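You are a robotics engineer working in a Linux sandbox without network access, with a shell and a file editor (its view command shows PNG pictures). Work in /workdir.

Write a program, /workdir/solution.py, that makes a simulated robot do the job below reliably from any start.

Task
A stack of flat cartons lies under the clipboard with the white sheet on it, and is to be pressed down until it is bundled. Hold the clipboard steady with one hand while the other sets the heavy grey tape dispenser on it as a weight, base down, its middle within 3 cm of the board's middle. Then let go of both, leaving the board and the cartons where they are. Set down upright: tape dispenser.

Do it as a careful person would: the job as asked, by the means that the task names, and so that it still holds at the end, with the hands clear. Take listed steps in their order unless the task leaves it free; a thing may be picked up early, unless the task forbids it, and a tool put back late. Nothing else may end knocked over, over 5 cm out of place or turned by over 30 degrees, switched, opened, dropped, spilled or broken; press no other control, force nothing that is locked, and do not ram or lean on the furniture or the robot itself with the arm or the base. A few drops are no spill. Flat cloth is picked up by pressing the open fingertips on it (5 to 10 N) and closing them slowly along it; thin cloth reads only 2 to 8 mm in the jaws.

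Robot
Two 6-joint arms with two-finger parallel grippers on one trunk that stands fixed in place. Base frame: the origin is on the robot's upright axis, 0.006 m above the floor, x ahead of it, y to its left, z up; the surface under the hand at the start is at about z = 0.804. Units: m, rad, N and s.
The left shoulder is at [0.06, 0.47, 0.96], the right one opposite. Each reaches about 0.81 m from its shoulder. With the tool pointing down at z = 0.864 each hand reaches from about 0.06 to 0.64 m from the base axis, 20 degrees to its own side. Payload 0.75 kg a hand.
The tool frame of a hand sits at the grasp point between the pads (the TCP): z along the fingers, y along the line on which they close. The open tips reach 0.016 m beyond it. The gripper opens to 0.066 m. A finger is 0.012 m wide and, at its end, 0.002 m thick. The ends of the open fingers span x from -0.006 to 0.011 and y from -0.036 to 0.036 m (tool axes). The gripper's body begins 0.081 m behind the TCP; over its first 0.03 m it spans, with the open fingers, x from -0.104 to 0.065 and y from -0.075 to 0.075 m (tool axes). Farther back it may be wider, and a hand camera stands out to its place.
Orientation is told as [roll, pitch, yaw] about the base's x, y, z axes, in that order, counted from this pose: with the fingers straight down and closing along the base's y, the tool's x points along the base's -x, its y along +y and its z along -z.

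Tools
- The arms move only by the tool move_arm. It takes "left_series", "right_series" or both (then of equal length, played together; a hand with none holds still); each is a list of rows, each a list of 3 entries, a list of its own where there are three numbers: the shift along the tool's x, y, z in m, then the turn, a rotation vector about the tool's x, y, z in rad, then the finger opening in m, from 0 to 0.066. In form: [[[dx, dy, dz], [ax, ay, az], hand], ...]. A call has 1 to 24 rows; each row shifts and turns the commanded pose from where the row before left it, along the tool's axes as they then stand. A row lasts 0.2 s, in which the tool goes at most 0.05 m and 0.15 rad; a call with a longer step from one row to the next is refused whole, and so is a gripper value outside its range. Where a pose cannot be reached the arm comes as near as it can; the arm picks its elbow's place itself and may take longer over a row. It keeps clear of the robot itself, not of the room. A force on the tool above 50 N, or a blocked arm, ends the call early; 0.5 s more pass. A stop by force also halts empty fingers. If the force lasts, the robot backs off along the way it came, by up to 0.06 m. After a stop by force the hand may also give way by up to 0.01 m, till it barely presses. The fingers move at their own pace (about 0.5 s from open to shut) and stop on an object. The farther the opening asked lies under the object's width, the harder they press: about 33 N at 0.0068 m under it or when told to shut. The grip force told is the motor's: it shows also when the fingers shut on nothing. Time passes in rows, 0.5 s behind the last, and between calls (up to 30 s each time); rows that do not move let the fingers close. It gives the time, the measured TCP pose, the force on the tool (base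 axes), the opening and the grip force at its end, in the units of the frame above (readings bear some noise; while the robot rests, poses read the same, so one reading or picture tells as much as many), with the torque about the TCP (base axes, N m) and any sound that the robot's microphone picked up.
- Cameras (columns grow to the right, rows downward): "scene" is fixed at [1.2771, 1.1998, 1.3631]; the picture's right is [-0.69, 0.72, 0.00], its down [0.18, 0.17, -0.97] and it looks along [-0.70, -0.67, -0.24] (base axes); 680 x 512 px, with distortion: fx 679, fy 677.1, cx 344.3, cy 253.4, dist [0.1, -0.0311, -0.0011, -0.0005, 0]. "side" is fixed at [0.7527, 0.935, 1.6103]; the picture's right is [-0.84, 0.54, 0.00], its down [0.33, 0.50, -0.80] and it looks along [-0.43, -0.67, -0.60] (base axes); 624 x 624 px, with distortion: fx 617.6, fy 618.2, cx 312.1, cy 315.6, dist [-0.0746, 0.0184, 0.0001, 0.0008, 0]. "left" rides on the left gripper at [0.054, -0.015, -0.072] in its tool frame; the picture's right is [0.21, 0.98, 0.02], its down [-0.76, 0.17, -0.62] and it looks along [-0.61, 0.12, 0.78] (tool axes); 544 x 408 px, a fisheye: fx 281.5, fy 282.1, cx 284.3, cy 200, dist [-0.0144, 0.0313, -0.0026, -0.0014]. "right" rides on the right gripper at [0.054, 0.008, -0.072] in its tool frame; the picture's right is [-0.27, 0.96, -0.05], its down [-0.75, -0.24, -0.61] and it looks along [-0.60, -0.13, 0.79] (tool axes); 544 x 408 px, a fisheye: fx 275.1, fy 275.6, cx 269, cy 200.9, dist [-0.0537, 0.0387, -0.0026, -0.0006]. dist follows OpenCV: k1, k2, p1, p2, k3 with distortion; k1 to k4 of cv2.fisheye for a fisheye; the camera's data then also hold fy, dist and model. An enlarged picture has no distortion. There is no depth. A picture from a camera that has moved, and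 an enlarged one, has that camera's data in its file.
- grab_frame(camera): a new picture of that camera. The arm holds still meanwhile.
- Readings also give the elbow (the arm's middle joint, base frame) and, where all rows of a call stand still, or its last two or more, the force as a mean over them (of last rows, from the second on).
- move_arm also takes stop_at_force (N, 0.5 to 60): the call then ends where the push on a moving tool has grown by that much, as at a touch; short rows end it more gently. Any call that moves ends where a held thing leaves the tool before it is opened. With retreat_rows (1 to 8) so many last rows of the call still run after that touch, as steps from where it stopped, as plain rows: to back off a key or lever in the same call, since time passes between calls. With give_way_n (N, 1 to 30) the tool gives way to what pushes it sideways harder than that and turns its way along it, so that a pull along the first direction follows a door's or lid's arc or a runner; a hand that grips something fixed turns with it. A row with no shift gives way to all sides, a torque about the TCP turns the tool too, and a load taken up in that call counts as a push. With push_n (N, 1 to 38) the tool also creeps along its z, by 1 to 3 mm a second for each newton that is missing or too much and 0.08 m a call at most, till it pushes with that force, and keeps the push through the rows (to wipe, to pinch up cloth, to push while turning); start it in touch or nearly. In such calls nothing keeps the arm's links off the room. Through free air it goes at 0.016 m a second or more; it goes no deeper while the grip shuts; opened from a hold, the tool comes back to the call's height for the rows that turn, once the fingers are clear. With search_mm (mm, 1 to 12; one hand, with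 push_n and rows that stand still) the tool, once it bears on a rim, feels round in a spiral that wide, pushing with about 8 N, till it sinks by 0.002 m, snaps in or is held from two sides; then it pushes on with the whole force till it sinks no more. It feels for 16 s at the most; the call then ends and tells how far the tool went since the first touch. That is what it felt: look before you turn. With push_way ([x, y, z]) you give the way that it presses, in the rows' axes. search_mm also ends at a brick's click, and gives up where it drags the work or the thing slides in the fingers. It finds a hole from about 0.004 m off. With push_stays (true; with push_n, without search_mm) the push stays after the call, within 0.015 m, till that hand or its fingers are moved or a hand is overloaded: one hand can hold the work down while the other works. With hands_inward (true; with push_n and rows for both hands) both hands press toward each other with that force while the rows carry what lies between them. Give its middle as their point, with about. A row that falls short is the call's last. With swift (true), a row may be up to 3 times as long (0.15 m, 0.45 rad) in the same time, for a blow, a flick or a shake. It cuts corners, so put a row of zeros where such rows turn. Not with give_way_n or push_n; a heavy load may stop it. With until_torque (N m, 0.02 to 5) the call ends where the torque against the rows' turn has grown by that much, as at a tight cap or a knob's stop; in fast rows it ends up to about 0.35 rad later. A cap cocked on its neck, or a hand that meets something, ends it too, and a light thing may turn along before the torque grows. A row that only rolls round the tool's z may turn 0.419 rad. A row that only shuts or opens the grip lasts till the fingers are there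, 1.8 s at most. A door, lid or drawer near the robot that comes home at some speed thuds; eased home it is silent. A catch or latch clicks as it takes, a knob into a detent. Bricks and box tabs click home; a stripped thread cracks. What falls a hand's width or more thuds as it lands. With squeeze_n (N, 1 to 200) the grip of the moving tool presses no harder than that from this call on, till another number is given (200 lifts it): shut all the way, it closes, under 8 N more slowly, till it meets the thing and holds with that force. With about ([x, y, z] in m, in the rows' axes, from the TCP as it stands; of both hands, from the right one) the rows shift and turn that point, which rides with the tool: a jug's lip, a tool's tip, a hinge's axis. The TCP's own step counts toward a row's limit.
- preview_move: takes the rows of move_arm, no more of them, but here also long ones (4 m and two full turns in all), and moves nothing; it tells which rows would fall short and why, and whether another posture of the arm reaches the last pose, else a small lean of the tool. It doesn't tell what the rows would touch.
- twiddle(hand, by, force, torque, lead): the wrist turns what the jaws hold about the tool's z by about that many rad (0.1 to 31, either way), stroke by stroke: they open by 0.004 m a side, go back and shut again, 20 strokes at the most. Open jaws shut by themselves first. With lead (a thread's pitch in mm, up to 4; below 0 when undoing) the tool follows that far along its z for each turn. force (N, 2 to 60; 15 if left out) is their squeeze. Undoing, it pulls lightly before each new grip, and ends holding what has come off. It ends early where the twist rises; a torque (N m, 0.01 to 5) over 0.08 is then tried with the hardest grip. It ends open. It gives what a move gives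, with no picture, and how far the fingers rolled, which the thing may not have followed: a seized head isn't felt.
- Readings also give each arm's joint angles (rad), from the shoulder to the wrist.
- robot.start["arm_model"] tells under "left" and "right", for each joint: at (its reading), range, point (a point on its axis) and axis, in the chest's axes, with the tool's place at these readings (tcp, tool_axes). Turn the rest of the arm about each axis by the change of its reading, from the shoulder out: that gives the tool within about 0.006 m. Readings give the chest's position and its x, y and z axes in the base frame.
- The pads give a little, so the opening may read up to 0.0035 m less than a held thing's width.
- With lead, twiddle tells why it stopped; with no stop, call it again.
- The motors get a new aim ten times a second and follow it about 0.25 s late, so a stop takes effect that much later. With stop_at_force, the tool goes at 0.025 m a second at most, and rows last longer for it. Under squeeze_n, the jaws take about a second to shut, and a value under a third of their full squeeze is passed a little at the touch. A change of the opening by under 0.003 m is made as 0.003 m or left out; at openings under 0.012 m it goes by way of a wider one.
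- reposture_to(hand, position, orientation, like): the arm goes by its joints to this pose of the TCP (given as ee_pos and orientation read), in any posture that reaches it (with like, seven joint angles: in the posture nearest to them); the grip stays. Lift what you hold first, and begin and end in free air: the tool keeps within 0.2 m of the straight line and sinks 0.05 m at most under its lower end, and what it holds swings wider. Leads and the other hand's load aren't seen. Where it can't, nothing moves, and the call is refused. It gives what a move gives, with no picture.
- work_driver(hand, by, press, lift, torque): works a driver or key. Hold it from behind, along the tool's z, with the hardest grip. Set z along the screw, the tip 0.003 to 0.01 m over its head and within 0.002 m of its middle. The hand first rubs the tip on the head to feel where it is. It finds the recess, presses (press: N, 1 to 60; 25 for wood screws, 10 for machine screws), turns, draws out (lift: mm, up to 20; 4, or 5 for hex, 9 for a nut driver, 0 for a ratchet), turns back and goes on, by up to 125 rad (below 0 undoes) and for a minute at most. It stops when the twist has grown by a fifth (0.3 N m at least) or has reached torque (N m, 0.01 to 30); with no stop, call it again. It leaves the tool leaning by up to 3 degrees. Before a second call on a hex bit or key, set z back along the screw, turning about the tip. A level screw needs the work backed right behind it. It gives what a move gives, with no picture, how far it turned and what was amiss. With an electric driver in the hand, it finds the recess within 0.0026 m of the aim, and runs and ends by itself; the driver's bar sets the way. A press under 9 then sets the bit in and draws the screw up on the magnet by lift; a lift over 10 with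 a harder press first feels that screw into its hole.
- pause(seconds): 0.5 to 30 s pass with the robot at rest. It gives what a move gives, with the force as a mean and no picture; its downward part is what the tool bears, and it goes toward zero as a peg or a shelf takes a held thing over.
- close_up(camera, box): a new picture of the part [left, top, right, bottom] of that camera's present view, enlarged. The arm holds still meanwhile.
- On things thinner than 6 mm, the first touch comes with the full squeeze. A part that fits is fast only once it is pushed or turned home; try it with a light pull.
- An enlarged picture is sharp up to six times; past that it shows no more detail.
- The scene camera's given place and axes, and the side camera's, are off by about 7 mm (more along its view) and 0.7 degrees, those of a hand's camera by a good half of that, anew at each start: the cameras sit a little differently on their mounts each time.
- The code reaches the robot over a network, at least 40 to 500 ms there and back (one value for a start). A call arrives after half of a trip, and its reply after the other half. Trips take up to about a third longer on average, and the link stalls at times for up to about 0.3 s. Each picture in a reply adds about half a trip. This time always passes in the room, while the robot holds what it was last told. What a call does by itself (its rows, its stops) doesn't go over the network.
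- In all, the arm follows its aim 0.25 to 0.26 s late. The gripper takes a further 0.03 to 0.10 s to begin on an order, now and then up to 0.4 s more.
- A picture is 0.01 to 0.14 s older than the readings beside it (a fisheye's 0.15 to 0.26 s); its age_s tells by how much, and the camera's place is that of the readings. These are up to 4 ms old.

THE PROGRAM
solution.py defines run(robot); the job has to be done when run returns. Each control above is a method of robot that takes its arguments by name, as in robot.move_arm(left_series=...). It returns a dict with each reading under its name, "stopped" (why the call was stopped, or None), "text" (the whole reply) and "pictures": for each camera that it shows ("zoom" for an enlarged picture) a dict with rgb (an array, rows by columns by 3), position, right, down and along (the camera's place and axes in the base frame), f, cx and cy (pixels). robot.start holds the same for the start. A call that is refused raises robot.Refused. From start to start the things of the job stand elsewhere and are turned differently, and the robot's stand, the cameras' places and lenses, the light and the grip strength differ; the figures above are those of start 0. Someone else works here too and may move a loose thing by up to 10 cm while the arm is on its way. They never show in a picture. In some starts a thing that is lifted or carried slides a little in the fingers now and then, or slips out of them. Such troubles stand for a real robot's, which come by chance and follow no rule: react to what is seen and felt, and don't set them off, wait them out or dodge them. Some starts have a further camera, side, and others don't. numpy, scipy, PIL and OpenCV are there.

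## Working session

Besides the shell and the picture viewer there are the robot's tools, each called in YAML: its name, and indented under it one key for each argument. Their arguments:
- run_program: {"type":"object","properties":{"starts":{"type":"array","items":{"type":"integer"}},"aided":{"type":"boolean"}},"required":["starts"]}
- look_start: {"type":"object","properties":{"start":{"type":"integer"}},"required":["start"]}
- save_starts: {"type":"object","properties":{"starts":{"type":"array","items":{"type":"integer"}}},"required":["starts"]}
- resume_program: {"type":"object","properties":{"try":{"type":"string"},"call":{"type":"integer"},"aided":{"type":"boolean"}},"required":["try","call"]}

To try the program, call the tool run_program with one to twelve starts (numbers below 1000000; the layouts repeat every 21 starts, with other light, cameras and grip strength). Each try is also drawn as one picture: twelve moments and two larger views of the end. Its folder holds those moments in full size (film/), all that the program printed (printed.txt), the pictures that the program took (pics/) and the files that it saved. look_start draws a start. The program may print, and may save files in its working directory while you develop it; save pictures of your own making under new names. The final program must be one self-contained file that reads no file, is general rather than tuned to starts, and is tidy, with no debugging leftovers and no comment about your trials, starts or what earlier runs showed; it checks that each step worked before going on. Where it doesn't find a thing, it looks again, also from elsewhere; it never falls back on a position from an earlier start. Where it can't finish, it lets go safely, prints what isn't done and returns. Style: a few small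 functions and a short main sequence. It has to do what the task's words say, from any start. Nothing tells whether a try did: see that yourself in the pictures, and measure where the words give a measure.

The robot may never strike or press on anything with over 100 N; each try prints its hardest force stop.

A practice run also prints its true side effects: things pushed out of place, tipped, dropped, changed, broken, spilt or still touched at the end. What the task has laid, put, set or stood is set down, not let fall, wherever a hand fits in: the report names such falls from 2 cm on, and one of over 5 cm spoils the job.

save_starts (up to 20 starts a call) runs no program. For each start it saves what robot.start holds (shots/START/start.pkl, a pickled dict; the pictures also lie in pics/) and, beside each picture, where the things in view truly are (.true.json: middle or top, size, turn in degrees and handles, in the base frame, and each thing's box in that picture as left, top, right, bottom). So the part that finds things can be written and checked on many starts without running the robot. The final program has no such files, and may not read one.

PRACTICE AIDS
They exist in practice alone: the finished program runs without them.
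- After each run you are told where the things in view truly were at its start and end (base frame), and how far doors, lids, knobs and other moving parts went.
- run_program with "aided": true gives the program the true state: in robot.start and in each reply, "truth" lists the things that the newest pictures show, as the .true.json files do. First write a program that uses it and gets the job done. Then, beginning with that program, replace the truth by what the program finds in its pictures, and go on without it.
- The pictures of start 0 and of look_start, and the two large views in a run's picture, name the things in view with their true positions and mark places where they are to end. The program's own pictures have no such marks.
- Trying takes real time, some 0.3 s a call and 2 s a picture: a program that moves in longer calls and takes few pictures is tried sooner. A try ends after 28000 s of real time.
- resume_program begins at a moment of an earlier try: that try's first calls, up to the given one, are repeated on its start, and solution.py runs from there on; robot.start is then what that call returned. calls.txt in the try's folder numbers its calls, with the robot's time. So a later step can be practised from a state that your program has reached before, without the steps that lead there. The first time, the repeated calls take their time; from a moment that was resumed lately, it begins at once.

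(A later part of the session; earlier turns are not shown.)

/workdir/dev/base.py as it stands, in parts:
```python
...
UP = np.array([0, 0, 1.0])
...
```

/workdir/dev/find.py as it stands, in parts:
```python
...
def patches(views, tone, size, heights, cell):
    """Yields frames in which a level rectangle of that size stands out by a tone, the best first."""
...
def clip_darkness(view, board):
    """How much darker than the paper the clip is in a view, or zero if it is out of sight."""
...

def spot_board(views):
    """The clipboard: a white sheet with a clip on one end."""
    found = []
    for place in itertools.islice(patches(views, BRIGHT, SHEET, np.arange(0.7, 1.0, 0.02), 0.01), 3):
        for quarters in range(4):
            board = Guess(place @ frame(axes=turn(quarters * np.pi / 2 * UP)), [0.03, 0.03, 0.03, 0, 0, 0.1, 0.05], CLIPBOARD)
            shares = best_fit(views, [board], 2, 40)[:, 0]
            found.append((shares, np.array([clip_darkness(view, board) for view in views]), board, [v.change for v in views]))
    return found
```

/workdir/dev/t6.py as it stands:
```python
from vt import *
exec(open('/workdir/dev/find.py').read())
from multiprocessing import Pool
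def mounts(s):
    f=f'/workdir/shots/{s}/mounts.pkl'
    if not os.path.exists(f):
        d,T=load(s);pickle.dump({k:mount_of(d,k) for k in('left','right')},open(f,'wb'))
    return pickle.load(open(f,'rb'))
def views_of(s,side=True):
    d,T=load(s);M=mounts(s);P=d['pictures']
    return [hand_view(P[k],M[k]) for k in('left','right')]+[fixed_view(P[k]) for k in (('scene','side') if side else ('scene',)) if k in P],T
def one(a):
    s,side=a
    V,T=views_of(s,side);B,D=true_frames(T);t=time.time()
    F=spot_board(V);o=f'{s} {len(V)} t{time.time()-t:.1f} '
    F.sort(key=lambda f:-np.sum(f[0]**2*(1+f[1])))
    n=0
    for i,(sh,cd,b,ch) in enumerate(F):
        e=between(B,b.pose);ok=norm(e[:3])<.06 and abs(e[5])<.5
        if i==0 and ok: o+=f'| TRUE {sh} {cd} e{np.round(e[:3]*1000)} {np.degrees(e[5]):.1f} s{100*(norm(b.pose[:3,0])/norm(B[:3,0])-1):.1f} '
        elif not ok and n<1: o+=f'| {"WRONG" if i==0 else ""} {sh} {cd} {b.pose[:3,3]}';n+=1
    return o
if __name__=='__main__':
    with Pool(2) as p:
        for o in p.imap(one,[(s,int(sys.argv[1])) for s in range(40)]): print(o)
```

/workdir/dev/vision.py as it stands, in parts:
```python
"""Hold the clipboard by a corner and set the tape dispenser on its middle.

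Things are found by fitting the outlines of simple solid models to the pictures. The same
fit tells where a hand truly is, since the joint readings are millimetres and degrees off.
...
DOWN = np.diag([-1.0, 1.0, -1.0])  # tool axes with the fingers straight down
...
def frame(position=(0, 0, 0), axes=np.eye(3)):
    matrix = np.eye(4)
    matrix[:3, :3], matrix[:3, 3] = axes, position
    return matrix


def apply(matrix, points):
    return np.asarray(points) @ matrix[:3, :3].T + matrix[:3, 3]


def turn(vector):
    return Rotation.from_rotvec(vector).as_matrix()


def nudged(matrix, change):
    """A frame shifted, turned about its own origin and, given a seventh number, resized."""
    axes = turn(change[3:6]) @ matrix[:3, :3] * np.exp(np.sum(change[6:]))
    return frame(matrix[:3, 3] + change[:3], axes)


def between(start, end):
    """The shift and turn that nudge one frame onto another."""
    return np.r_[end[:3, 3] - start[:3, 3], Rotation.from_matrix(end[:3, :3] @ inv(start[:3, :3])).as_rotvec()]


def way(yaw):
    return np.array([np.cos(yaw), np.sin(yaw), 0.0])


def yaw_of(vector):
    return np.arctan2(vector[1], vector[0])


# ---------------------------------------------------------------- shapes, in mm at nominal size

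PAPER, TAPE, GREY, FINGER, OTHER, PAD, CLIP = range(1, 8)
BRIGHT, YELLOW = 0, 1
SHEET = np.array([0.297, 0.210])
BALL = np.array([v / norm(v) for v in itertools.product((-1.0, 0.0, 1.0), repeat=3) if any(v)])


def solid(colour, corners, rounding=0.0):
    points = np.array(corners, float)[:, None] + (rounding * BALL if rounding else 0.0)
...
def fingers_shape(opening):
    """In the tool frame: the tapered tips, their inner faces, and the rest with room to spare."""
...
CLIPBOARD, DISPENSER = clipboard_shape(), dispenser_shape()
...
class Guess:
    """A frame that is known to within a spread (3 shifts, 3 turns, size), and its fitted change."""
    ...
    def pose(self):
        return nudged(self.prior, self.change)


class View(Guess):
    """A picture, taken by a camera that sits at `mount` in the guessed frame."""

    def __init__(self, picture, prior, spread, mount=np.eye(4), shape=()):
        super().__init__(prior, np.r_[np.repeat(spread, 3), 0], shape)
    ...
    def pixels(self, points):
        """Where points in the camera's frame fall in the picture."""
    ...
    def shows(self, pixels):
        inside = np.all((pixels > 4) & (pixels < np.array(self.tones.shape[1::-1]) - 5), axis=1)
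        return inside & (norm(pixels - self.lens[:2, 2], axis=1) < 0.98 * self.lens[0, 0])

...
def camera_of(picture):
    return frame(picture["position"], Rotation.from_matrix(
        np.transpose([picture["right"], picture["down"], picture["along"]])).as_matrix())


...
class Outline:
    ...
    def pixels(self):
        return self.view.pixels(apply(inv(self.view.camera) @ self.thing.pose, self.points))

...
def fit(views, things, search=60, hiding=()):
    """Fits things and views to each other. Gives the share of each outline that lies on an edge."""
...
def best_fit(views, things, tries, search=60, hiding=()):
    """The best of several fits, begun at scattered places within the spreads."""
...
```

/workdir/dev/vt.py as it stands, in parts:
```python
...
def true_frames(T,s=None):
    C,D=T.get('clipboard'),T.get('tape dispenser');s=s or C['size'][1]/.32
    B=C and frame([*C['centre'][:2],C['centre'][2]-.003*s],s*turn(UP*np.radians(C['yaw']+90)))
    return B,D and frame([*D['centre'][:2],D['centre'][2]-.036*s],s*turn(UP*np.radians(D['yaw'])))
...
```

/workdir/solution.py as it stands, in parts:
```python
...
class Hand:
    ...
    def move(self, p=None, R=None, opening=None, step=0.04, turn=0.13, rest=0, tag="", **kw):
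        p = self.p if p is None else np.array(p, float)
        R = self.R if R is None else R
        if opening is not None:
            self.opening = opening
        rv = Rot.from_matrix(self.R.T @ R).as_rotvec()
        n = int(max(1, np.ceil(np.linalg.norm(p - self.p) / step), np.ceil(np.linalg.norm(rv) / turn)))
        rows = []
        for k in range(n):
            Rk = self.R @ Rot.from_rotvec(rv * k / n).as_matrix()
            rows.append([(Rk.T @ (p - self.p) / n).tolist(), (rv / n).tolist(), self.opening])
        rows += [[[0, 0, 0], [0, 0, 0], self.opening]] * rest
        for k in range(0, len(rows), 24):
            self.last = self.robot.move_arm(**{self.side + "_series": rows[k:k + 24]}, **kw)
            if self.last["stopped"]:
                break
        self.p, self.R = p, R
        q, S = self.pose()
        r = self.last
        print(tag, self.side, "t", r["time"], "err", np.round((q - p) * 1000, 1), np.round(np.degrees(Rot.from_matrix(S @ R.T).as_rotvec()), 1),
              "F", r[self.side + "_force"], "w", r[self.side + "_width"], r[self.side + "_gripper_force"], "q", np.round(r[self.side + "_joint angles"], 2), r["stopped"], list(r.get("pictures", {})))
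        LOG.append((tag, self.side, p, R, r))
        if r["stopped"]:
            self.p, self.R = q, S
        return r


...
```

```bash
cd /workdir; python - <<'E'
s=open('/workdir/dev/find.py').read()
s=s[:s.index('def spot_board')]+'''def spot_board(views):
    """The white sheet that has a clip on one end, if three views agree on it."""
    found = []
    for place in itertools.islice(patches(views, BRIGHT, SHEET, np.arange(0.7, 1.0, 0.02), 0.01), 3):
        for yaw in np.radians((0, 90, 180, 270)):
            board = Guess(place @ frame(axes=turn(yaw * UP)), [0.03, 0.03, 0.03, 0, 0, 0.1, 0.05], CLIPBOARD)
            shares = best_fit(views, [board], 2, 40)[:, 0]
            clips = np.array([clip_darkness(view, board) for view in views])
            if np.sum(shares > 0.85) >= 3 and np.sum(shares * clips > 0.2) >= 2:
                found.append((shares ** 2 @ (1 + clips), board))
    return max(found, key=lambda entry: entry[0])[1] if found else None


def spot_dispenser(views, levels, size):
    """Places where the dispenser may stand, going by its yellow tape, the likeliest first."""
    found = []
    for place in itertools.islice(patches(views, YELLOW, (0.12, 0.02), np.add(levels, 0.06 * size), 0.005), 4):
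        for yaw in (0, np.pi):
            prior = place @ frame(axes=size * turn(yaw * UP)) @ frame((0.005, 0, -0.06))
            dispenser = Guess(prior, [0.02, 0.02, 0, 0, 0, 0.2, 0], DISPENSER)
            found.append((best_fit(views, [dispenser], 3, 16)[:, 0], dispenser))
    return found
'''
open('/workdir/dev/find.py','w').write(s)
E
cat > dev/t7.py <<'E'
from t6 import *
def one(a):
    s,side=a
    V,T=views_of(s,side);B,D=true_frames(T)
    b=Guess(B,[.03,.03,.03,0,0,.1,.05],CLIPBOARD);q=best_fit(V,[b],2,40)[:,0]
    for v,k in zip(V,q):
        if k>.8: v.prior,v.spread=v.pose,v.spread/3
        v.change=np.zeros(7)
    S=norm(b.pose[:3,0]);t=time.time()
    F=spot_dispenser(V,[b.pose[2,3]-.096*S],S);o=f'{s} {len(V)} t{time.time()-t:.1f} '
    F=sorted(enumerate(F),key=lambda f:-np.sum(f[1][0]**2));n=0;m=0
    for i,(k,(sh,b)) in enumerate(F):
        e=between(D,b.pose);ok=norm(e[:3])<.04 and abs(e[5])<.5
        if ok and not m: o+=f'| TRUE#{k//2} {sh} e{np.round(e[:3]*1000)} {np.degrees(e[5]):.1f} ';m=1
        elif not ok and n<2: o+=f'| {"WRONG" if i==0 else ""} {sh} '+('flip' if norm(e[:3])<.06 else f'{b.pose[:2,3]}');n+=1
    return o
if __name__=='__main__':
    with Pool(2) as p:
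        for o in p.imap(one,[(s,int(sys.argv[1])) for s in range(40)]): print(o)
E
cd dev; time python t7.py 0
```

```text
0 3 t5.4 | TRUE#2 [0.67 0.   0.46] e[ 2. -7. -7.] -21.5 |  [0.   0.64 0.46] [0.24 0.07]|  [0.63 0.   0.43] flip
1 3 t6.2 | TRUE#0 [0.94 0.74 0.89] e[-2. -1.  5.] -0.4 |  [0.55 0.73 0.75] flip|  [0.35 0.25 0.5 ] flip
2 3 t6.1 | TRUE#0 [0.74 0.1  0.86] e[0. 2. 0.] 0.7 |  [0.36 0.12 0.43] flip|  [0.   0.28 0.35] [ 0.74 -0.16]
3 3 t6.2 | TRUE#0 [0.93 0.94 0.94] e[-4.  3.  3.] -0.7 |  [0.57 0.6  0.53] flip|  [0.19 0.14 0.5 ] [0.25 0.03]
4 3 t6.1 | TRUE#0 [0.91 0.73 0.66] e[-6. -2.  6.] 0.3 |  [0.54 0.59 0.51] flip|  [0.36 0.64 0.55] [0.52 0.27]
5 3 t6.9 | TRUE#0 [0.91 0.91 0.32] e[ 1. 12. -1.] -0.1 |  [0.63 0.77 0.11] flip|  [0.38 0.19 0.22] [0.28 0.12]
6 3 t6.0 | TRUE#0 [0.88 0.53 0.88] e[-2. -4.  2.] -0.9 |  [0.54 0.52 0.55] flip|  [0.42 0.45 0.52] flip
7 3 t6.6 | TRUE#0 [0.86 0.89 0.89] e[ 4. -8.  4.] 0.0 |  [0.54 0.57 0.65] flip|  [0.4  0.31 0.29] [0.28 0.2 ]
8 3 t6.6 | TRUE#0 [0.89 0.6  0.91] e[ 1. -3. -4.] 1.0 |  [0.5  0.58 0.64] flip|  [0.43 0.4  0.37] flip
9 3 t6.5 | TRUE#0 [0.91 0.86 0.89] e[ 5. -2.  2.] -0.8 |  [0.66 0.87 0.52] flip|  [0.45 0.52 0.38] flip
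10 3 t6.1 | TRUE#0 [0.92 0.96 0.65] e[ 2. -1.  8.] 0.1 |  [0.9  0.64 0.39] flip|  [0.47 0.33 0.35] flip
11 3 t5.4 | TRUE#0 [0.9  0.   0.77] e[0. 0. 7.] -0.5 |  [0.63 0.   0.47] flip|  [0.29 0.   0.43] flip
12 3 t7.2 | TRUE#0 [0.85 0.92 0.72] e[-1.  5. -2.] 0.6 |  [0.51 0.56 0.53] flip|  [0.35 0.57 0.3 ] [0.38 0.32]
13 3 t5.4 | TRUE#0 [0.89 0.   0.85] e[-8.  6.  2.] 1.6 |  [0.61 0.   0.59] flip|  [0.4  0.   0.54] flip
14 3 t6.0 | TRUE#0 [0.88 0.83 0.91] e[-3.  2.  7.] -0.1 |  [0.76 0.86 0.47] flip|  [0.   0.   0.43] [0.21 0.03]
15 3 t6.0 | TRUE#0 [0.91 0.63 0.85] e[-0.  5. -1.] -0.3 |  [0.53 0.53 0.35] flip|  [0.3  0.   0.45] [0.31 0.19]
16 3 t4.7 | TRUE#1 [0.   0.   0.92] e[-4.  9.  4.] -0.9 |  [0.   0.4  0.56] [0.8  0.07]|  [0.   0.34 0.58] [0.79 0.07]
17 3 t5.8 | TRUE#0 [0.   0.   0.87] e[ 6. 10. -1.] -0.7 |  [0.  0.  0.8] flip|  [0.23 0.   0.38] [0.32 0.59]
18 3 t6.0 | TRUE#0 [0.84 0.5  0.91] e[ 2. -4. -5.] -0.3 |  [0.   0.81 0.61] [ 0.24 -0.58]|  [0.   0.75 0.65] [ 0.24 -0.57]
19 3 t5.7 | TRUE#0 [0.84 0.   0.89] e[-1.  5. -3.] -0.5 |  [0.56 0.   0.79] flip|  [0.43 0.26 0.4 ] [ 0.78 -0.18]
20 3 t5.8 | TRUE#0 [0.   0.96 0.91] e[-2. -1.  1.] -0.3 |  [0.   0.71 0.53] flip|  [0.7  0.   0.17] [0.31 0.43]
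21 3 t6.6 | TRUE#0 [0.81 0.27 0.9 ] e[-0. -3.  0.] -0.8 |  [0.46 0.31 0.42] flip|  [0.3  0.27 0.37] [0.54 0.1 ]
22 3 t5.1 | TRUE#0 [0.94 0.43 0.9 ] e[ 5.  8. -2.] -0.4 |  [0.57 0.45 0.43] flip|  [0.51 0.   0.  ] [0.49 0.87]
23 3 t5.8 | TRUE#0 [0.58 0.27 0.87] e[2. 1. 1.] -0.2 |  [0.71 0.25 0.29] [ 0.66 -0.15]|  [0.41 0.16 0.63] flip
24 3 t5.5 | TRUE#0 [0.91 0.92 0.88] e[-4.  5. -1.] -0.4 |  [0.58 0.63 0.57] flip|  [0.6 0.  0. ] [0.43 0.87]
25 3 t5.8 | TRUE#0 [0.89 0.89 0.84] e[-1. -4. -1.] 0.5 |  [0.56 0.66 0.76] flip|  [0.42 0.18 0.35] [ 0.31 -0.12]
26 3 t6.6 | TRUE#0 [0.9  0.91 0.86] e[-1.  5. -5.] 0.3 |  [0.56 0.81 0.54] flip|  [0.33 0.59 0.61] [0.3  0.17]
27 3 t6.2 | TRUE#0 [0.9  0.6  0.94] e[-5.  2. -1.] -0.5 |  [0.93 0.3  0.32] [0.25 0.09]|  [0.77 0.39 0.27] [0.25 0.08]
28 3 t6.5 | TRUE#0 [0.81 0.71 0.92] e[  0. -11.   5.] 0.4 |  [0.4  0.82 0.21] [0.28 0.19]|  [0.52 0.53 0.46] flip
29 3 t6.3 | TRUE#0 [0.86 0.66 0.92] e[ 3. -2. -1.] 0.2 |  [0.55 0.57 0.61] flip|  [0.45 0.57 0.38] flip
30 3 t6.6 | TRUE#0 [0.92 0.94 0.93] e[ 3.  2. -2.] -0.1 |  [0.67 0.87 0.59] flip|  [0.49 0.57 0.37] flip
31 3 t5.4 | TRUE#0 [0.91 0.92 0.92] e[-2. -5.  5.] 0.7 |  [0.72 0.75 0.46] flip|  [0.55 0.43 0.4 ] flip
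32 3 t6.2 | TRUE#0 [0.94 0.   0.78] e[ -4. -10.   8.] -0.6 |  [0.53 0.37 0.65] [0.24 0.16]|  [0.51 0.44 0.56] [0.23 0.19]
33 3 t7.2 | TRUE#0 [0.86 0.93 0.91] e[-1.  4. -8.] -0.1 |  [0.55 0.66 0.5 ] flip|  [0.3  0.62 0.4 ] [0.42 0.33]
34 3 t3.8 | WRONG [0.23 0.   0.62] [0.5  0.37]|  [0.21 0.   0.58] [0.52 0.36]| TRUE#0 [0. 0. 0.] e[ 30. -13.   1.] -13.0 
35 3 t6.0 | TRUE#0 [0.99 0.85 0.55] e[-2.  5. -0.] 0.2 |  [0.93 0.81 0.18] flip|  [0.56 0.35 0.15] flip
36 3 t6.2 | TRUE#0 [0.93 0.69 0.64] e[-7.  7.  0.] 1.2 |  [0.53 0.42 0.4 ] flip|  [0.   0.69 0.29] [ 0.21 -0.26]
37 3 t4.7 | TRUE#0 [0.   0.   0.89] e[-7.  2. 10.] -0.4 |  [0.   0.   0.68] flip|  [0.   0.43 0.5 ] [0.79 0.07]
38 3 t5.5 | TRUE#0 [0.   0.   0.91] e[-1.  4.  3.] -0.3 |  [0.   0.   0.64] flip|  [0.   0.37 0.5 ] [0.26 0.1 ]
39 3 t6.2 | TRUE#0 [0.82 0.53 0.51] e[ 4. -4. -4.] 0.1 |  [0.6  0.3  0.38] flip|  [0.42 0.22 0.43] flip
real	2m7.959s
user	4m4.447s
sys	0m0.894s
```

```bash
cd /workdir; python - <<'E'
s=open('/workdir/dev/find.py').read()
s=s[:s.index('def spot_dispenser')]+'''def spot_dispenser(views, board):
    """The likeliest place of the dispenser, on the desk or on the board, going by its yellow tape."""
    found, heights = [], apply(board.pose, [(0, 0, TAPE_HEIGHT - STACK), (0, 0, TAPE_HEIGHT)])[:, 2]
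    for place in itertools.islice(patches(views, YELLOW, (0.12, 0.02), heights, 0.005), 4):
        for yaw in (0, np.pi):
            prior = place @ frame(axes=board.size * turn(yaw * UP)) @ frame(-TAPE_HEIGHT * UP)
            dispenser = Guess(prior, STANDING, DISPENSER)
            shares = best_fit(views, [dispenser], 3, 16, [board])
            if shares.max() > 0.65:
                found.append((np.sum(shares ** 2), dispenser))
    return max(found, key=lambda entry: entry[0])[1] if found else None
'''
open('/workdir/dev/find.py','w').write(s)
s=open('/workdir/dev/vision.py').read()
s=s.replace("SHEET = np.array([0.297, 0.210])","""SHEET = np.array([0.297, 0.210])
BOARD_HALF = np.array([0.160, 0.114])
DISPENSER_HALF = np.array([0.075, 0.029])
STACK, TAPE_HEIGHT = 0.096, 0.060  # of the sheet above the desk, and of the tape above the base
STANDING = [0.02, 0.02, 0, 0, 0, 0.2, 0]  # the spread of a thing that rests on a known level""")
s=s.replace('''        return nudged(self.prior, self.change)

''','''        return nudged(self.prior, self.change)

    @property
    def size(self):
        return norm(self.pose[:3, 0])

''',1)
s=s.replace('''def between(''','''def shifted(matrix, shift):
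    return frame(matrix[:3, 3] + shift, matrix[:3, :3])


def between(''')
s=s.replace('''

# ---------------------------------------------------------------- shapes''','''

def tool_pose(position, yaw, tilt, roll=0.0):
    """The fingers raised from straight down by a tilt toward a heading, and rolled about their line."""
    return frame(position, turn(yaw * UP) @ turn((0, -tilt, 0)) @ DOWN @ turn(roll * UP))


def corners_of(half):
    return [(x * half[0], y * half[1], 0) for x in (1, -1) for y in (1, -1)]


# ---------------------------------------------------------------- shapes''')
open('/workdir/dev/vision.py','w').write(s)
E
cat > dev/act.py <<'E'


# ---------------------------------------------------------------- cameras and hands

OPEN = 0.066
REACH, WRIST = 0.595, (0, 0, -0.2)  # from a shoulder to its wrist; the wrist in the tool frame
LOOKOUTS = np.radians((-50, -20, 45))  # bearings from a shoulder, outward
BRISK, GENTLE, CREEP = 0.04, 0.02, 0.007  # metres a row


class Trouble(Exception):
    """A step did not work."""


class FixedCamera:
    def __init__(self, robot, name):
        self.robot, self.name, self.error = robot, name, np.zeros(6)

    def view_of(self, picture):
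        return View(picture, nudged(camera_of(picture), self.error), (0.007, 0.012))

    def view(self, around=None):
        """A new view, enlarged around a point if one is given and in sight."""
        if around is not None:
            whole = self.view_of(self.robot.start["pictures"][self.name])
            point = apply(inv(whole.camera), [around])
            pixel, half = whole.pixels(point), 0.24 * whole.lens[0, 0] / norm(point)
            if whole.shows(pixel)[0]:
                box = np.clip([pixel - half, pixel + half], 0, whole.tones.shape[1::-1]).astype(int)
                return self.view_of(self.robot.close_up(camera=self.name, box=box.ravel().tolist())["pictures"]["zoom"])
        return self.view_of(self.robot.grab_frame(camera=self.name)["pictures"][self.name])


class Hand:
    """One arm with its camera. `error` nudges the pose that is read onto the one that was seen."""

    def __init__(self, robot, name):
        self.robot, self.name, self.reply, self.error = robot, name, robot.start, np.zeros(6)
        self.side = 1 if name == "left" else -1
        self.shoulder = np.array([0.06, 0.47 * self.side, 0.96])
        self.command, self.opening = self.reading, OPEN
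        picture = robot.start["pictures"][name]
        self.bracket = View(picture, inv(self.reading) @ camera_of(picture), (0.004, 0.007))
        fingers = Guess(np.eye(4), shape=fingers_shape(self.width))
        best_fit([self.bracket], [fingers], 12, 24)
        fit([self.bracket], [fingers], 4)

    @property
    def reading(self):
        axes = Rotation.from_euler("xyz", self.reply[self.name + "_orientation"]).as_matrix() @ DOWN
        return frame(self.reply[self.name + "_ee_pos"], axes)

    @property
    def pose(self):
        return nudged(self.reading, self.error)

    @property
    def width(self):
        return self.reply[self.name + "_width"]

    def view(self, around=None):
        picture = self.robot.grab_frame(camera=self.name)["pictures"][self.name]
        pose = nudged(camera_of(picture) @ inv(self.bracket.prior), self.error)
        return View(picture, pose, (0.006, 0.05), self.bracket.pose, fingers_shape(self.width))

    def overreach(self, pose):
        """The vector by which a pose lies beyond the arm's reach."""
        arm = apply(nudged(pose, -self.error), WRIST) - self.shoulder
        return arm * max(0, 1 - REACH / norm(arm))

    def move_by(self, change, pace, **options):
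        """Nudges the commanded pose along a straight line, easing in and out."""
        count = int(1.6 * max(norm(change[:3]), norm(change[3:]) / 3) / pace) + 1
        rows = []
        for share in [*np.diff(np.sin(np.linspace(0, np.pi / 2, count + 1)) ** 2), 0]:
            shift, twist = share * np.reshape(change, (2, 3)) @ self.command[:3, :3]
            rows.append([shift.tolist(), twist.tolist(), self.opening])
            self.command = nudged(self.command, share * change)
        for first in range(0, len(rows), 24):
            self.reply = self.robot.move_arm(**{self.name + "_series": rows[first:first + 24]}, **options)
            if self.reply["stopped"]:
                self.command = self.reading
                raise Trouble(f"the {self.name} hand was stopped: {self.reply['stopped']}")

    def go(self, target, pace=BRISK, tolerance=0.01, tries=4):
        """Moves to a pose, making up for sag and friction. Tells whether it got there."""
        for _ in range(tries):
            self.move_by(between(self.pose, target), pace)
            if norm(between(self.pose, target)[:3]) < tolerance:
                return True
        return False

    def grip(self, opening, **options):
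        self.opening = opening
        self.move_by(np.zeros(6), CREEP, **options)

    def go_to_lookout(self, bearing):
        yaw = self.side * bearing
        self.go(tool_pose(self.shoulder + 0.37 * way(yaw) + 0.15 * UP, 0.6 * yaw, 0.15))


def adopt(cameras, views, things, shares):
    """Keeps what a fit has shown, both about the things and about the cameras that saw them."""
    for camera, view, share in zip(cameras, views, shares.max(axis=1)):
        if share > 0.65:
            camera.error = camera.error + view.change[:6]
            view.prior = view.pose
        view.change = np.zeros(7)
    for thing in things:
        thing.prior, thing.change = thing.pose, np.zeros(7)


def look(cameras, things, hiding=(), enough=0.65):
    """Takes new pictures and tells whether the first camera finds the first thing about where it was."""
    views = [camera.view(things[0].pose[:3, 3]) for camera in cameras]
    shares = best_fit(views, things, 6, 100, hiding)
    if shares[0, 0] > enough:
        adopt(cameras, views, things, shares)
    for thing in things:
        thing.change = np.zeros(7)
    return shares[0, 0] > enough


# ---------------------------------------------------------------- the steps

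GRIPS = [(30, 15), (35, 15), (40, 15), (45, 15), (48, 20), (51, 25), (54, 30), (57, 37), (58, 45)]


def survey(hands, fixed):
    """Finds the board and the dispenser, moving the hands to other lookouts as needed."""
    cameras, earlier = [*hands, *fixed], []
    for bearing in (None, *LOOKOUTS):
        for hand in hands if bearing else ():
            hand.go_to_lookout(bearing)
        views = [camera.view() for camera in cameras] + earlier
        earlier = earlier + views[:len(hands)]
        board = spot_board(views)
        if board:
            board.prior = frame(board.pose[:3, 3], board.pose[:3, :3] / board.size)
            adopt(cameras, views, [board], best_fit(views, [board], 8, 40))
            board.spread = np.array(STANDING)
            dispenser = spot_dispenser(views, board)
            if dispenser:
                return board, Guess(dispenser.pose, STANDING, DISPENSER)
    raise Trouble("the clipboard or the dispenser was not found")


def pinch_pose(hand, board):
    """Level fingers on the board's nearest corner, with the wrist ahead of the robot's stand."""
    corners = apply(board.pose, corners_of(BOARD_HALF - 0.018)) - 0.003 * UP
    corner = corners[np.argmin(norm(corners - hand.shoulder, axis=1))]
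    yaw = np.arccos(np.clip((corner[0] - 0.27) / 0.2, 0, 0.7))
    return tool_pose(corner, -hand.side * yaw, np.radians(87), -hand.side * np.pi / 2)


def hold_board(hand, fixed, board):
    if hand.overreach(pinch_pose(hand, board)).any():
        raise Trouble(f"the {hand.name} hand cannot reach the clipboard to hold it")
    for back, height, cameras in ((0.04, 0.15, [hand, *fixed]), (0.07, 0.04, [hand])):
        hand.go(shifted(pinch_pose(hand, board) @ frame((0, 0, -back)), height * UP))
        if not look(cameras, [board]):
            raise Trouble("the clipboard is not where it was")
        board.spread = np.zeros(7)
    hand.go(pinch_pose(hand, board) @ frame((0, 0, -0.06)), GENTLE, 0.005)
    hand.go(pinch_pose(hand, board), GENTLE, 0.0015)
    hand.grip(0, squeeze_n=15)
    if not 0.002 < hand.width < 0.012:
        raise Trouble("the fingers did not close on the clipboard")


def placing_yaw(hand, board):
    return yaw_of(board.pose[:3, 3] - hand.shoulder)


def gripping_yaw(hand, dispenser, board):
    """The heading along the dispenser that needs the least turning on the way to the board."""
    along = dispenser.pose[:3, 0]
    return yaw_of(along * np.sign(along @ way(placing_yaw(hand, board))))


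def grip_pose(hand, dispenser, board):
    """Across the dispenser's body, as steep and as near its middle as still reaches the board's middle."""
    def across(base, yaw, tilt, back):
        return tool_pose(base - back / 1000 * way(yaw) + (0.025 + max(0, tilt - 45) / 2500) * UP, yaw, np.radians(tilt))

    grip = min(GRIPS, key=lambda grip: norm(hand.overreach(across(board.pose[:3, 3], placing_yaw(hand, board), *grip))))
    return across(dispenser.pose[:3, 3], gripping_yaw(hand, dispenser, board), *grip)


def locate_dispenser(hand, fixed, dispenser, board):
    """Looks at the dispenser from close above, and searches anew if it is not there."""
    for bearing in (None, None, *LOOKOUTS, None):
        yaw = gripping_yaw(hand, dispenser, board)
        above = tool_pose(dispenser.pose[:3, 3] - 0.06 * way(yaw) + 0.16 * UP, yaw, 0.15)
        hand.go(shifted(above, -hand.overreach(above) * (1.1, 1.1, 0)))
        if look([hand], [dispenser, board]):
            return
        if bearing:
            hand.go_to_lookout(bearing)
        dispenser.prior = (spot_dispenser([camera.view() for camera in (hand, *fixed)], board) or dispenser).pose
    raise Trouble("the dispenser was not found standing upright")


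def grasp_dispenser(hand, dispenser, board):
    """Gives the dispenser's pose in the hand."""
    for height in (0.07, 0.04):
        hand.go(shifted(grip_pose(hand, dispenser, board), height * UP), GENTLE, 0.004)
        if not look([hand], [dispenser], [board]):
            raise Trouble("the dispenser is not where it was")
    grip = grip_pose(hand, dispenser, board)
    hand.go(shifted(grip, 0.03 * UP), CREEP, 0.001)
    if not hand.go(grip, CREEP, 0.005, 2):
        raise Trouble("the fingers did not get round the dispenser")
    hand.grip(0)
    if abs(hand.width - 2 * DISPENSER_HALF[1] * dispenser.size) > 0.007:
        raise Trouble("the fingers did not close on the dispenser")
    return inv(hand.pose) @ dispenser.pose


def near_board(pose, board):
    """Whether a dispenser at this pose would graze the board if it were lifted."""
    corners = apply(inv(board.pose) @ pose, corners_of(DISPENSER_HALF))[:, :2]
    return np.all(abs(corners) < BOARD_HALF + 0.02, axis=1).any()


def carry_over_board(hand, dispenser, held, board):
    def carry(pose, pace):
        try:
            hand.go(pose @ inv(held), pace, 0.005)
        finally:
            dispenser.prior = hand.pose @ held
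        if hand.width < width - 0.004:
            raise Trouble("the dispenser slipped")

    width, yaw, start = hand.width, gripping_yaw(hand, dispenser, board), dispenser.pose
    rise = board.pose[2, 3] - start[2, 3]
    clear = start
    while rise > 0.05 and near_board(clear, board):
        clear = shifted(clear, -0.005 * way(yaw))
    if clear is not start:
        carry(shifted(clear, 0.003 * UP), CREEP)
    carry(shifted(clear, (rise + 0.03) * UP), GENTLE)
    carry(frame(board.pose[:3, 3] + 0.03 * UP, turn((placing_yaw(hand, board) - yaw) * UP) @ start[:3, :3]), GENTLE)


def set_down(hand, fixed, dispenser, held, board):
    aloft = Guess(hand.pose @ held, [0.01, 0.01, 0.01, 0.05, 0.05, 0.05, 0], DISPENSER)
    look([*fixed, hand], [aloft, board], enough=2)
    goal = frame(board.pose[:3, 3] + 0.01 * UP, dispenser.size * turn(yaw_of(aloft.pose[:3, 0]) * UP))
    hand.go(goal @ inv(held), CREEP, 0.004, 3)
    lower_until_borne(hand)
    dispenser.prior = shifted(goal, -0.01 * UP)


def lower_until_borne(hand):
    """Lowers the command in small steps till the hand no longer follows."""
    for _ in range(25):
        height = hand.reading[2, 3]
        hand.move_by(np.r_[-0.008 * UP, 0, 0, 0], CREEP)
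        if height - hand.reading[2, 3] < 0.002:
            return
    raise Trouble("the dispenser found no support")


def let_go_upward(hand):
    hand.grip(OPEN)
    hand.go(shifted(hand.pose, 0.08 * UP), CREEP * 1.5)


def let_go_of_board(hand):
    hand.grip(OPEN)
    hand.go(hand.pose @ frame((0, 0, -0.07)), GENTLE)
    hand.go(shifted(hand.pose, 0.15 * UP))


def run(robot):
    hands = [Hand(robot, name) for name in ("left", "right")]
    fixed = [FixedCamera(robot, name) for name in ("scene", "side") if name in robot.start["pictures"]]
    try:
        board, dispenser = survey(hands, fixed)
        carrier, holder = hands if dispenser.pose[1, 3] > board.pose[1, 3] else hands[::-1]
        hold_board(holder, fixed, board)
        locate_dispenser(carrier, fixed, dispenser, board)
        held = grasp_dispenser(carrier, dispenser, board)
        carry_over_board(carrier, dispenser, held, board)
        set_down(carrier, fixed, dispenser, held, board)
        let_go_upward(carrier)
        locate_dispenser(carrier, fixed, dispenser, board)
        let_go_of_board(holder)
    except Trouble as trouble:
        print("Not done:", trouble)
E
cat > dev/wrap.py <<'E'


# ======================= development wrapper
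import pickle, traceback, sys
_run, _LOG, _T, _OUT = run, [], {}, []
def _say(*a): _OUT.append(' '.join(str(x) for x in a))
def _r(v, k=1000, n=1): return '[' + ' '.join(f'{x:.{n}f}' for x in np.ravel(v) * k) + ']'
def _e(v): return _r(v[:3]) + _r(v[3:6], 57.3)
def _truth():
    o = ''
    for n in ('tape dispenser', 'clipboard'):
        t = _T.get(n)
        if t:
            s = f" {n[0].upper()}{_r(t['centre'], 1000, 0)} y{t['yaw']} t{t['tilt']}"
            if _T.get(n + 's') != s: o += s
            _T[n + 's'] = s
    return o
def _where():
    names = [f.name for f in traceback.extract_stack() if not f.name.startswith(('_', '<')) and f.name not in ('call', 'move_by', 'go', 'look')]
    return '/'.join(names[len(names) - names[::-1].index('run'):])[-34:]
class _Proxy:
    def __init__(self, robot): self.r, self.start, self.Refused = robot, robot.start, robot.Refused; self.take(robot.start)
    def take(self, r):
        for t in r.get('truth') or []: _T[t['name']] = t
    def __getattr__(self, name):
        def call(**kw):
            r = getattr(self.r, name)(**kw); self.take(r); _T['n'] = _T.get('n', 0) + 1
            return r
        return call
_move_by, _go, _best_fit = Hand.move_by, Hand.go, best_fit
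def _mb(self, change, pace, **kw):
    try: _move_by(self, change, pace, **kw)
    finally:
        r = self.reply; tg = getattr(self, '_tg', None); txt = r['text']
        snd = [l for l in txt.split('\n') if 'sound' in l.lower() or 'short' in l.lower()]
        _say(_T['n'], f"{r['time']:.0f}s", self.name[0], _where(), 'by', _r(change[:3], 1000, 0), 'at', _r(self.pose[:3, 3]), 'miss' + _e(between(tg, self.pose)) if tg is not None else '', 'lag', _r(between(self.command, self.reading)[:3], 1000, 0),
             'F', _r(r[self.name + '_force'], 1, 0), 'w', self.width, r[self.name + '_gripper_force'], r['stopped'] or '', snd or '', _truth())
        _LOG.append(('move', _T['n'], self.name, self.command, self.reading, self.error, {k: v for k, v in r.items() if k != 'pictures'}))
def _g(self, target, *a, **kw):
    self._tg = target
    try: return _go(self, target, *a, **kw)
    finally: self._tg = None
def _bf(views, things, tries, search=60, hiding=()):
    sh = _best_fit(views, things, tries, search, hiding)
    if 'spot' not in _where() and things[0].shape in (CLIPBOARD, DISPENSER):
        _say('   FIT', _T.get('n'), _where(), _r(sh.T, 1, 2), 'views', *[_e(v.change) for v in views], 'things', *[_r(t.pose[:3, 3]) + f'y{np.degrees(yaw_of(t.pose[:3,0])):.1f} t{np.degrees(np.arccos(min(1, t.pose[2,2]/t.size))):.1f} s{t.size:.3f}' for t in things], _truth())
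        pk = lambda t: (t.prior, t.spread, t.change, 'C' if t.shape is CLIPBOARD else 'D' if t.shape is DISPENSER else [(c, h.points) for c, h in t.shape])
        _LOG.append(('fit', _T.get('n'), _where(), [(v.picture, v.mount, pk(v)) for v in views], [pk(t) for t in things], [pk(t) for t in hiding], sh, {k: v for k, v in _T.items() if isinstance(v, dict)}, search))
    return sh
Hand.move_by, Hand.go, best_fit = _mb, _g, _bf
def run(robot):
    try:
        p = _Proxy(robot); _say(_truth(), 's', _T['clipboard']['size'][1] / .32 if 'clipboard' in _T else '')
        _run(p)
    finally:
        open('log.txt', 'w').write('\n'.join(_OUT) + '\n'); pickle.dump(_LOG, open('log.pkl', 'wb'))
E
cat > dev/mk.sh <<'E'
#!/bin/bash
cd /workdir; cat dev/vision.py dev/find.py dev/act.py > dev/full.py
if [ "$1" = final ]; then cp dev/full.py solution.py; else cat dev/full.py dev/wrap.py > solution.py; fi
python -c "import solution"
E
chmod +x dev/mk.sh; dev/mk.sh; df -h /workdir | tail -1
```

```text
/dev/vda        252G  1.7G   80G   3% /
```

run_program:
  starts: [1,3]
  aided: true

```text
start 1: the program ran to its end; ended at 70 s after 32 calls; force stops 1, the hardest at 50 N; side effects: tape dispenser is still touched; clipboard is still touched; picture: runs/007_start1/film.png
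truly, at the start (base frame, m): tape dispenser middle [0.531, 0.169, 0.759], turned -111.0 degrees; clipboard middle [0.477, -0.081, 0.82], turned 175.0 degrees; puzzle box middle [0.477, -0.081, 0.758], turned 175.0 degrees; blue screen cloth middle [0.374, 0.347, 0.728], its own corners [[0.456, 0.417, 0.728], [0.308, 0.428, 0.728], [0.297, 0.282, 0.728], [0.443, 0.271, 0.727]], 100% lying open; computer mouse middle [0.467, -0.341, 0.742], turned -103.0 degrees; left mouse button middle [0.492, -0.333, 0.745], slid to -0.0 (shut 0.0, open 0.001); mouse wheel middle [0.492, -0.347, 0.746], turned to 0.0 degrees (shut 0.0, open 360.0); right mouse button middle [0.486, -0.36, 0.745], slid to -0.0 (shut 0.0, open 0.001); second binder clip lever middle [0.403, -0.456, 0.748], turned to -0.0 degrees (shut 0.0, open 38.0); binder clip middle [0.403, -0.451, 0.738], turned 1.0 degrees; black dish middle [0.422, -0.457, 0.745], turned 175.0 degrees; first binder clip lever middle [0.442, -0.458, 0.748], turned to -0.0 degrees (shut 0.0, open 38.0)
truly, at the end (base frame, m): tape dispenser middle [0.513, 0.178, 0.764], turned -111.0 degrees; clipboard middle [0.478, -0.081, 0.82], turned 175.0 degrees; playing card pack middle [0.478, -0.081, 0.802], turned 175.0 degrees; puzzle box middle [0.478, -0.081, 0.758], turned 175.0 degrees; computer mouse middle [0.467, -0.341, 0.742], turned -103.0 degrees; left mouse button middle [0.492, -0.333, 0.745], slid to -0.0 (shut 0.0, open 0.001); blue screen cloth middle [0.374, 0.347, 0.728], its own corners [[0.456, 0.417, 0.728], [0.308, 0.428, 0.728], [0.297, 0.282, 0.728], [0.443, 0.271, 0.727]], 100% lying open; black dish middle [0.422, -0.457, 0.745], turned 175.0 degrees; white jar middle [0.782, 0.122, 0.776], turned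 -85.0 degrees; coiled handset cord middle [0.485, 0.471, 0.738]; red jar lid middle [0.782, 0.122, 0.819], turned -85.0 degrees; telephone middle [0.666, 0.433, 0.745], turned -95.0 degrees; telephone handset middle [0.67, 0.477, 0.779], turned -95.0 degrees; keyboard tick key middle [0.141, -0.382, 0.661], slid to -0.0 (shut 0.0, open 0.003); keyboard one key middle [0.138, -0.4, 0.661], slid to -0.0 (shut 0.0, open 0.003); keyboard tab key middle [0.122, -0.384, 0.66], slid to -0.0 (shut 0.0, open 0.003)
truly, parts that move: left mouse button slides from 0 (shut) to 1 (open) mm: -0 at the start, -0 to -0 on the way, -0 at the end; mouse wheel turns from 0 (shut) to 360 (open) degrees: 0 at the start, 0 to 0 on the way, 0 at the end; right mouse button slides from 0 (shut) to 1 (open) mm: -0 at the start, -0 to -0 on the way, -0 at the end; second binder clip lever turns from 0 (shut) to 38 (open) degrees: -0 at the start, -0 to -0 on the way, -0 at the end; first binder clip lever turns from 0 (shut) to 38 (open) degrees: -0 at the start, -0 to -0 on the way, -0 at the end; keyboard esc key slides from 0 (shut) to 3 (open) mm: -0 at the start, -0 to -0 on the way, -0 at the end; keyboard tick key slides from 0 (shut) to 3 (open) mm: -0 at the start, -0 to -0 on the way, -0 at the end; keyboard f one key slides from 0 (shut) to 3 (open) mm: -0 at the start, -0 to -0 on the way, -0 at the end
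Not done: the left hand was stopped: stopped in row 8 (left hand): the force on the tool passed its limit at 50 N (the readings are from after the stop); the commanded pose is now the measured one

start 3: the program ran to its end; ended at 55 s after 22 calls; force stops 0; side effects: clipboard is still touched; picture: runs/007_start3/film.png
truly, at the start (base frame, m): tape dispenser middle [0.502, 0.246, 0.737], turned -83.0 degrees; clipboard middle [0.451, -0.073, 0.795], turned 178.0 degrees; puzzle box middle [0.451, -0.073, 0.736], turned 178.0 degrees; left mouse button middle [0.451, -0.307, 0.723], slid to -0.0 (shut 0.0, open 0.001); computer mouse middle [0.43, -0.322, 0.72], turned -86.0 degrees; mouse wheel middle [0.455, -0.321, 0.724], turned to 0.0 degrees (shut 0.0, open 360.0); right mouse button middle [0.453, -0.334, 0.723], slid to -0.0 (shut 0.0, open 0.001); blue screen cloth middle [0.332, 0.339, 0.707], its own corners [[0.409, 0.41, 0.707], [0.265, 0.414, 0.706], [0.261, 0.272, 0.706], [0.402, 0.268, 0.706]], 100% lying open; second binder clip lever middle [0.394, -0.44, 0.725], turned to -0.0 degrees (shut 0.0, open 38.0); binder clip middle [0.393, -0.435, 0.716], turned 4.0 degrees; first binder clip lever middle [0.432, -0.44, 0.725], turned to -0.0 degrees (shut 0.0, open 38.0); black dish middle [0.412, -0.44, 0.723], turned 178.0 degrees
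truly, at the end (base frame, m): tape dispenser middle [0.457, 0.161, 0.737], turned -84.0 degrees; clipboard middle [0.451, -0.073, 0.796], turned 178.0 degrees; playing card pack middle [0.451, -0.073, 0.778], turned 178.0 degrees; telephone flash key middle [0.565, 0.387, 0.736], slid to -0.0 (shut 0.0, open 0.002); left mouse button middle [0.451, -0.307, 0.723], slid to -0.0 (shut 0.0, open 0.001); computer mouse middle [0.43, -0.322, 0.72], turned -86.0 degrees; puzzle box middle [0.451, -0.073, 0.736], turned 178.0 degrees; telephone hash key middle [0.591, 0.382, 0.736], slid to -0.0 (shut 0.0, open 0.002); mouse wheel middle [0.455, -0.321, 0.724], turned to 0.0 degrees (shut 0.0, open 360.0); telephone number nine key middle [0.61, 0.381, 0.736], slid to -0.0 (shut 0.0, open 0.002); right mouse button middle [0.453, -0.334, 0.723], slid to -0.0 (shut 0.0, open 0.001); telephone redial key middle [0.567, 0.417, 0.736], slid to -0.0 (shut 0.0, open 0.002); telephone number zero key middle [0.592, 0.401, 0.736], slid to -0.0 (shut 0.0, open 0.002); blue screen cloth middle [0.332, 0.339, 0.707], its own corners [[0.409, 0.41, 0.707], [0.265, 0.414, 0.706], [0.261, 0.272, 0.706], [0.402, 0.268, 0.706]], 100% lying open; telephone number six key middle [0.629, 0.381, 0.736], slid to -0.0 (shut 0.0, open 0.002); telephone number eight key middle [0.611, 0.401, 0.736], slid to -0.0 (shut 0.0, open 0.002)
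truly, parts that move: left mouse button slides from 0 (shut) to 1 (open) mm: -0 at the start, -0 to -0 on the way, -0 at the end; mouse wheel turns from 0 (shut) to 360 (open) degrees: 0 at the start, 0 to 0 on the way, 0 at the end; right mouse button slides from 0 (shut) to 1 (open) mm: -0 at the start, -0 to -0 on the way, -0 at the end; second binder clip lever turns from 0 (shut) to 38 (open) degrees: -0 at the start, -0 to -0 on the way, -0 at the end; first binder clip lever turns from 0 (shut) to 38 (open) degrees: -0 at the start, -0 to -0 on the way, -0 at the end; keyboard esc key slides from 0 (shut) to 3 (open) mm: -0 at the start, -0 to -0 on the way, -0 at the end; keyboard tick key slides from 0 (shut) to 3 (open) mm: -0 at the start, -0 to -0 on the way, -0 at the end; keyboard f one key slides from 0 (shut) to 3 (open) mm: -0 at the start, -0 to -0 on the way, -0 at the end
Not done: the dispenser is not where it was
```

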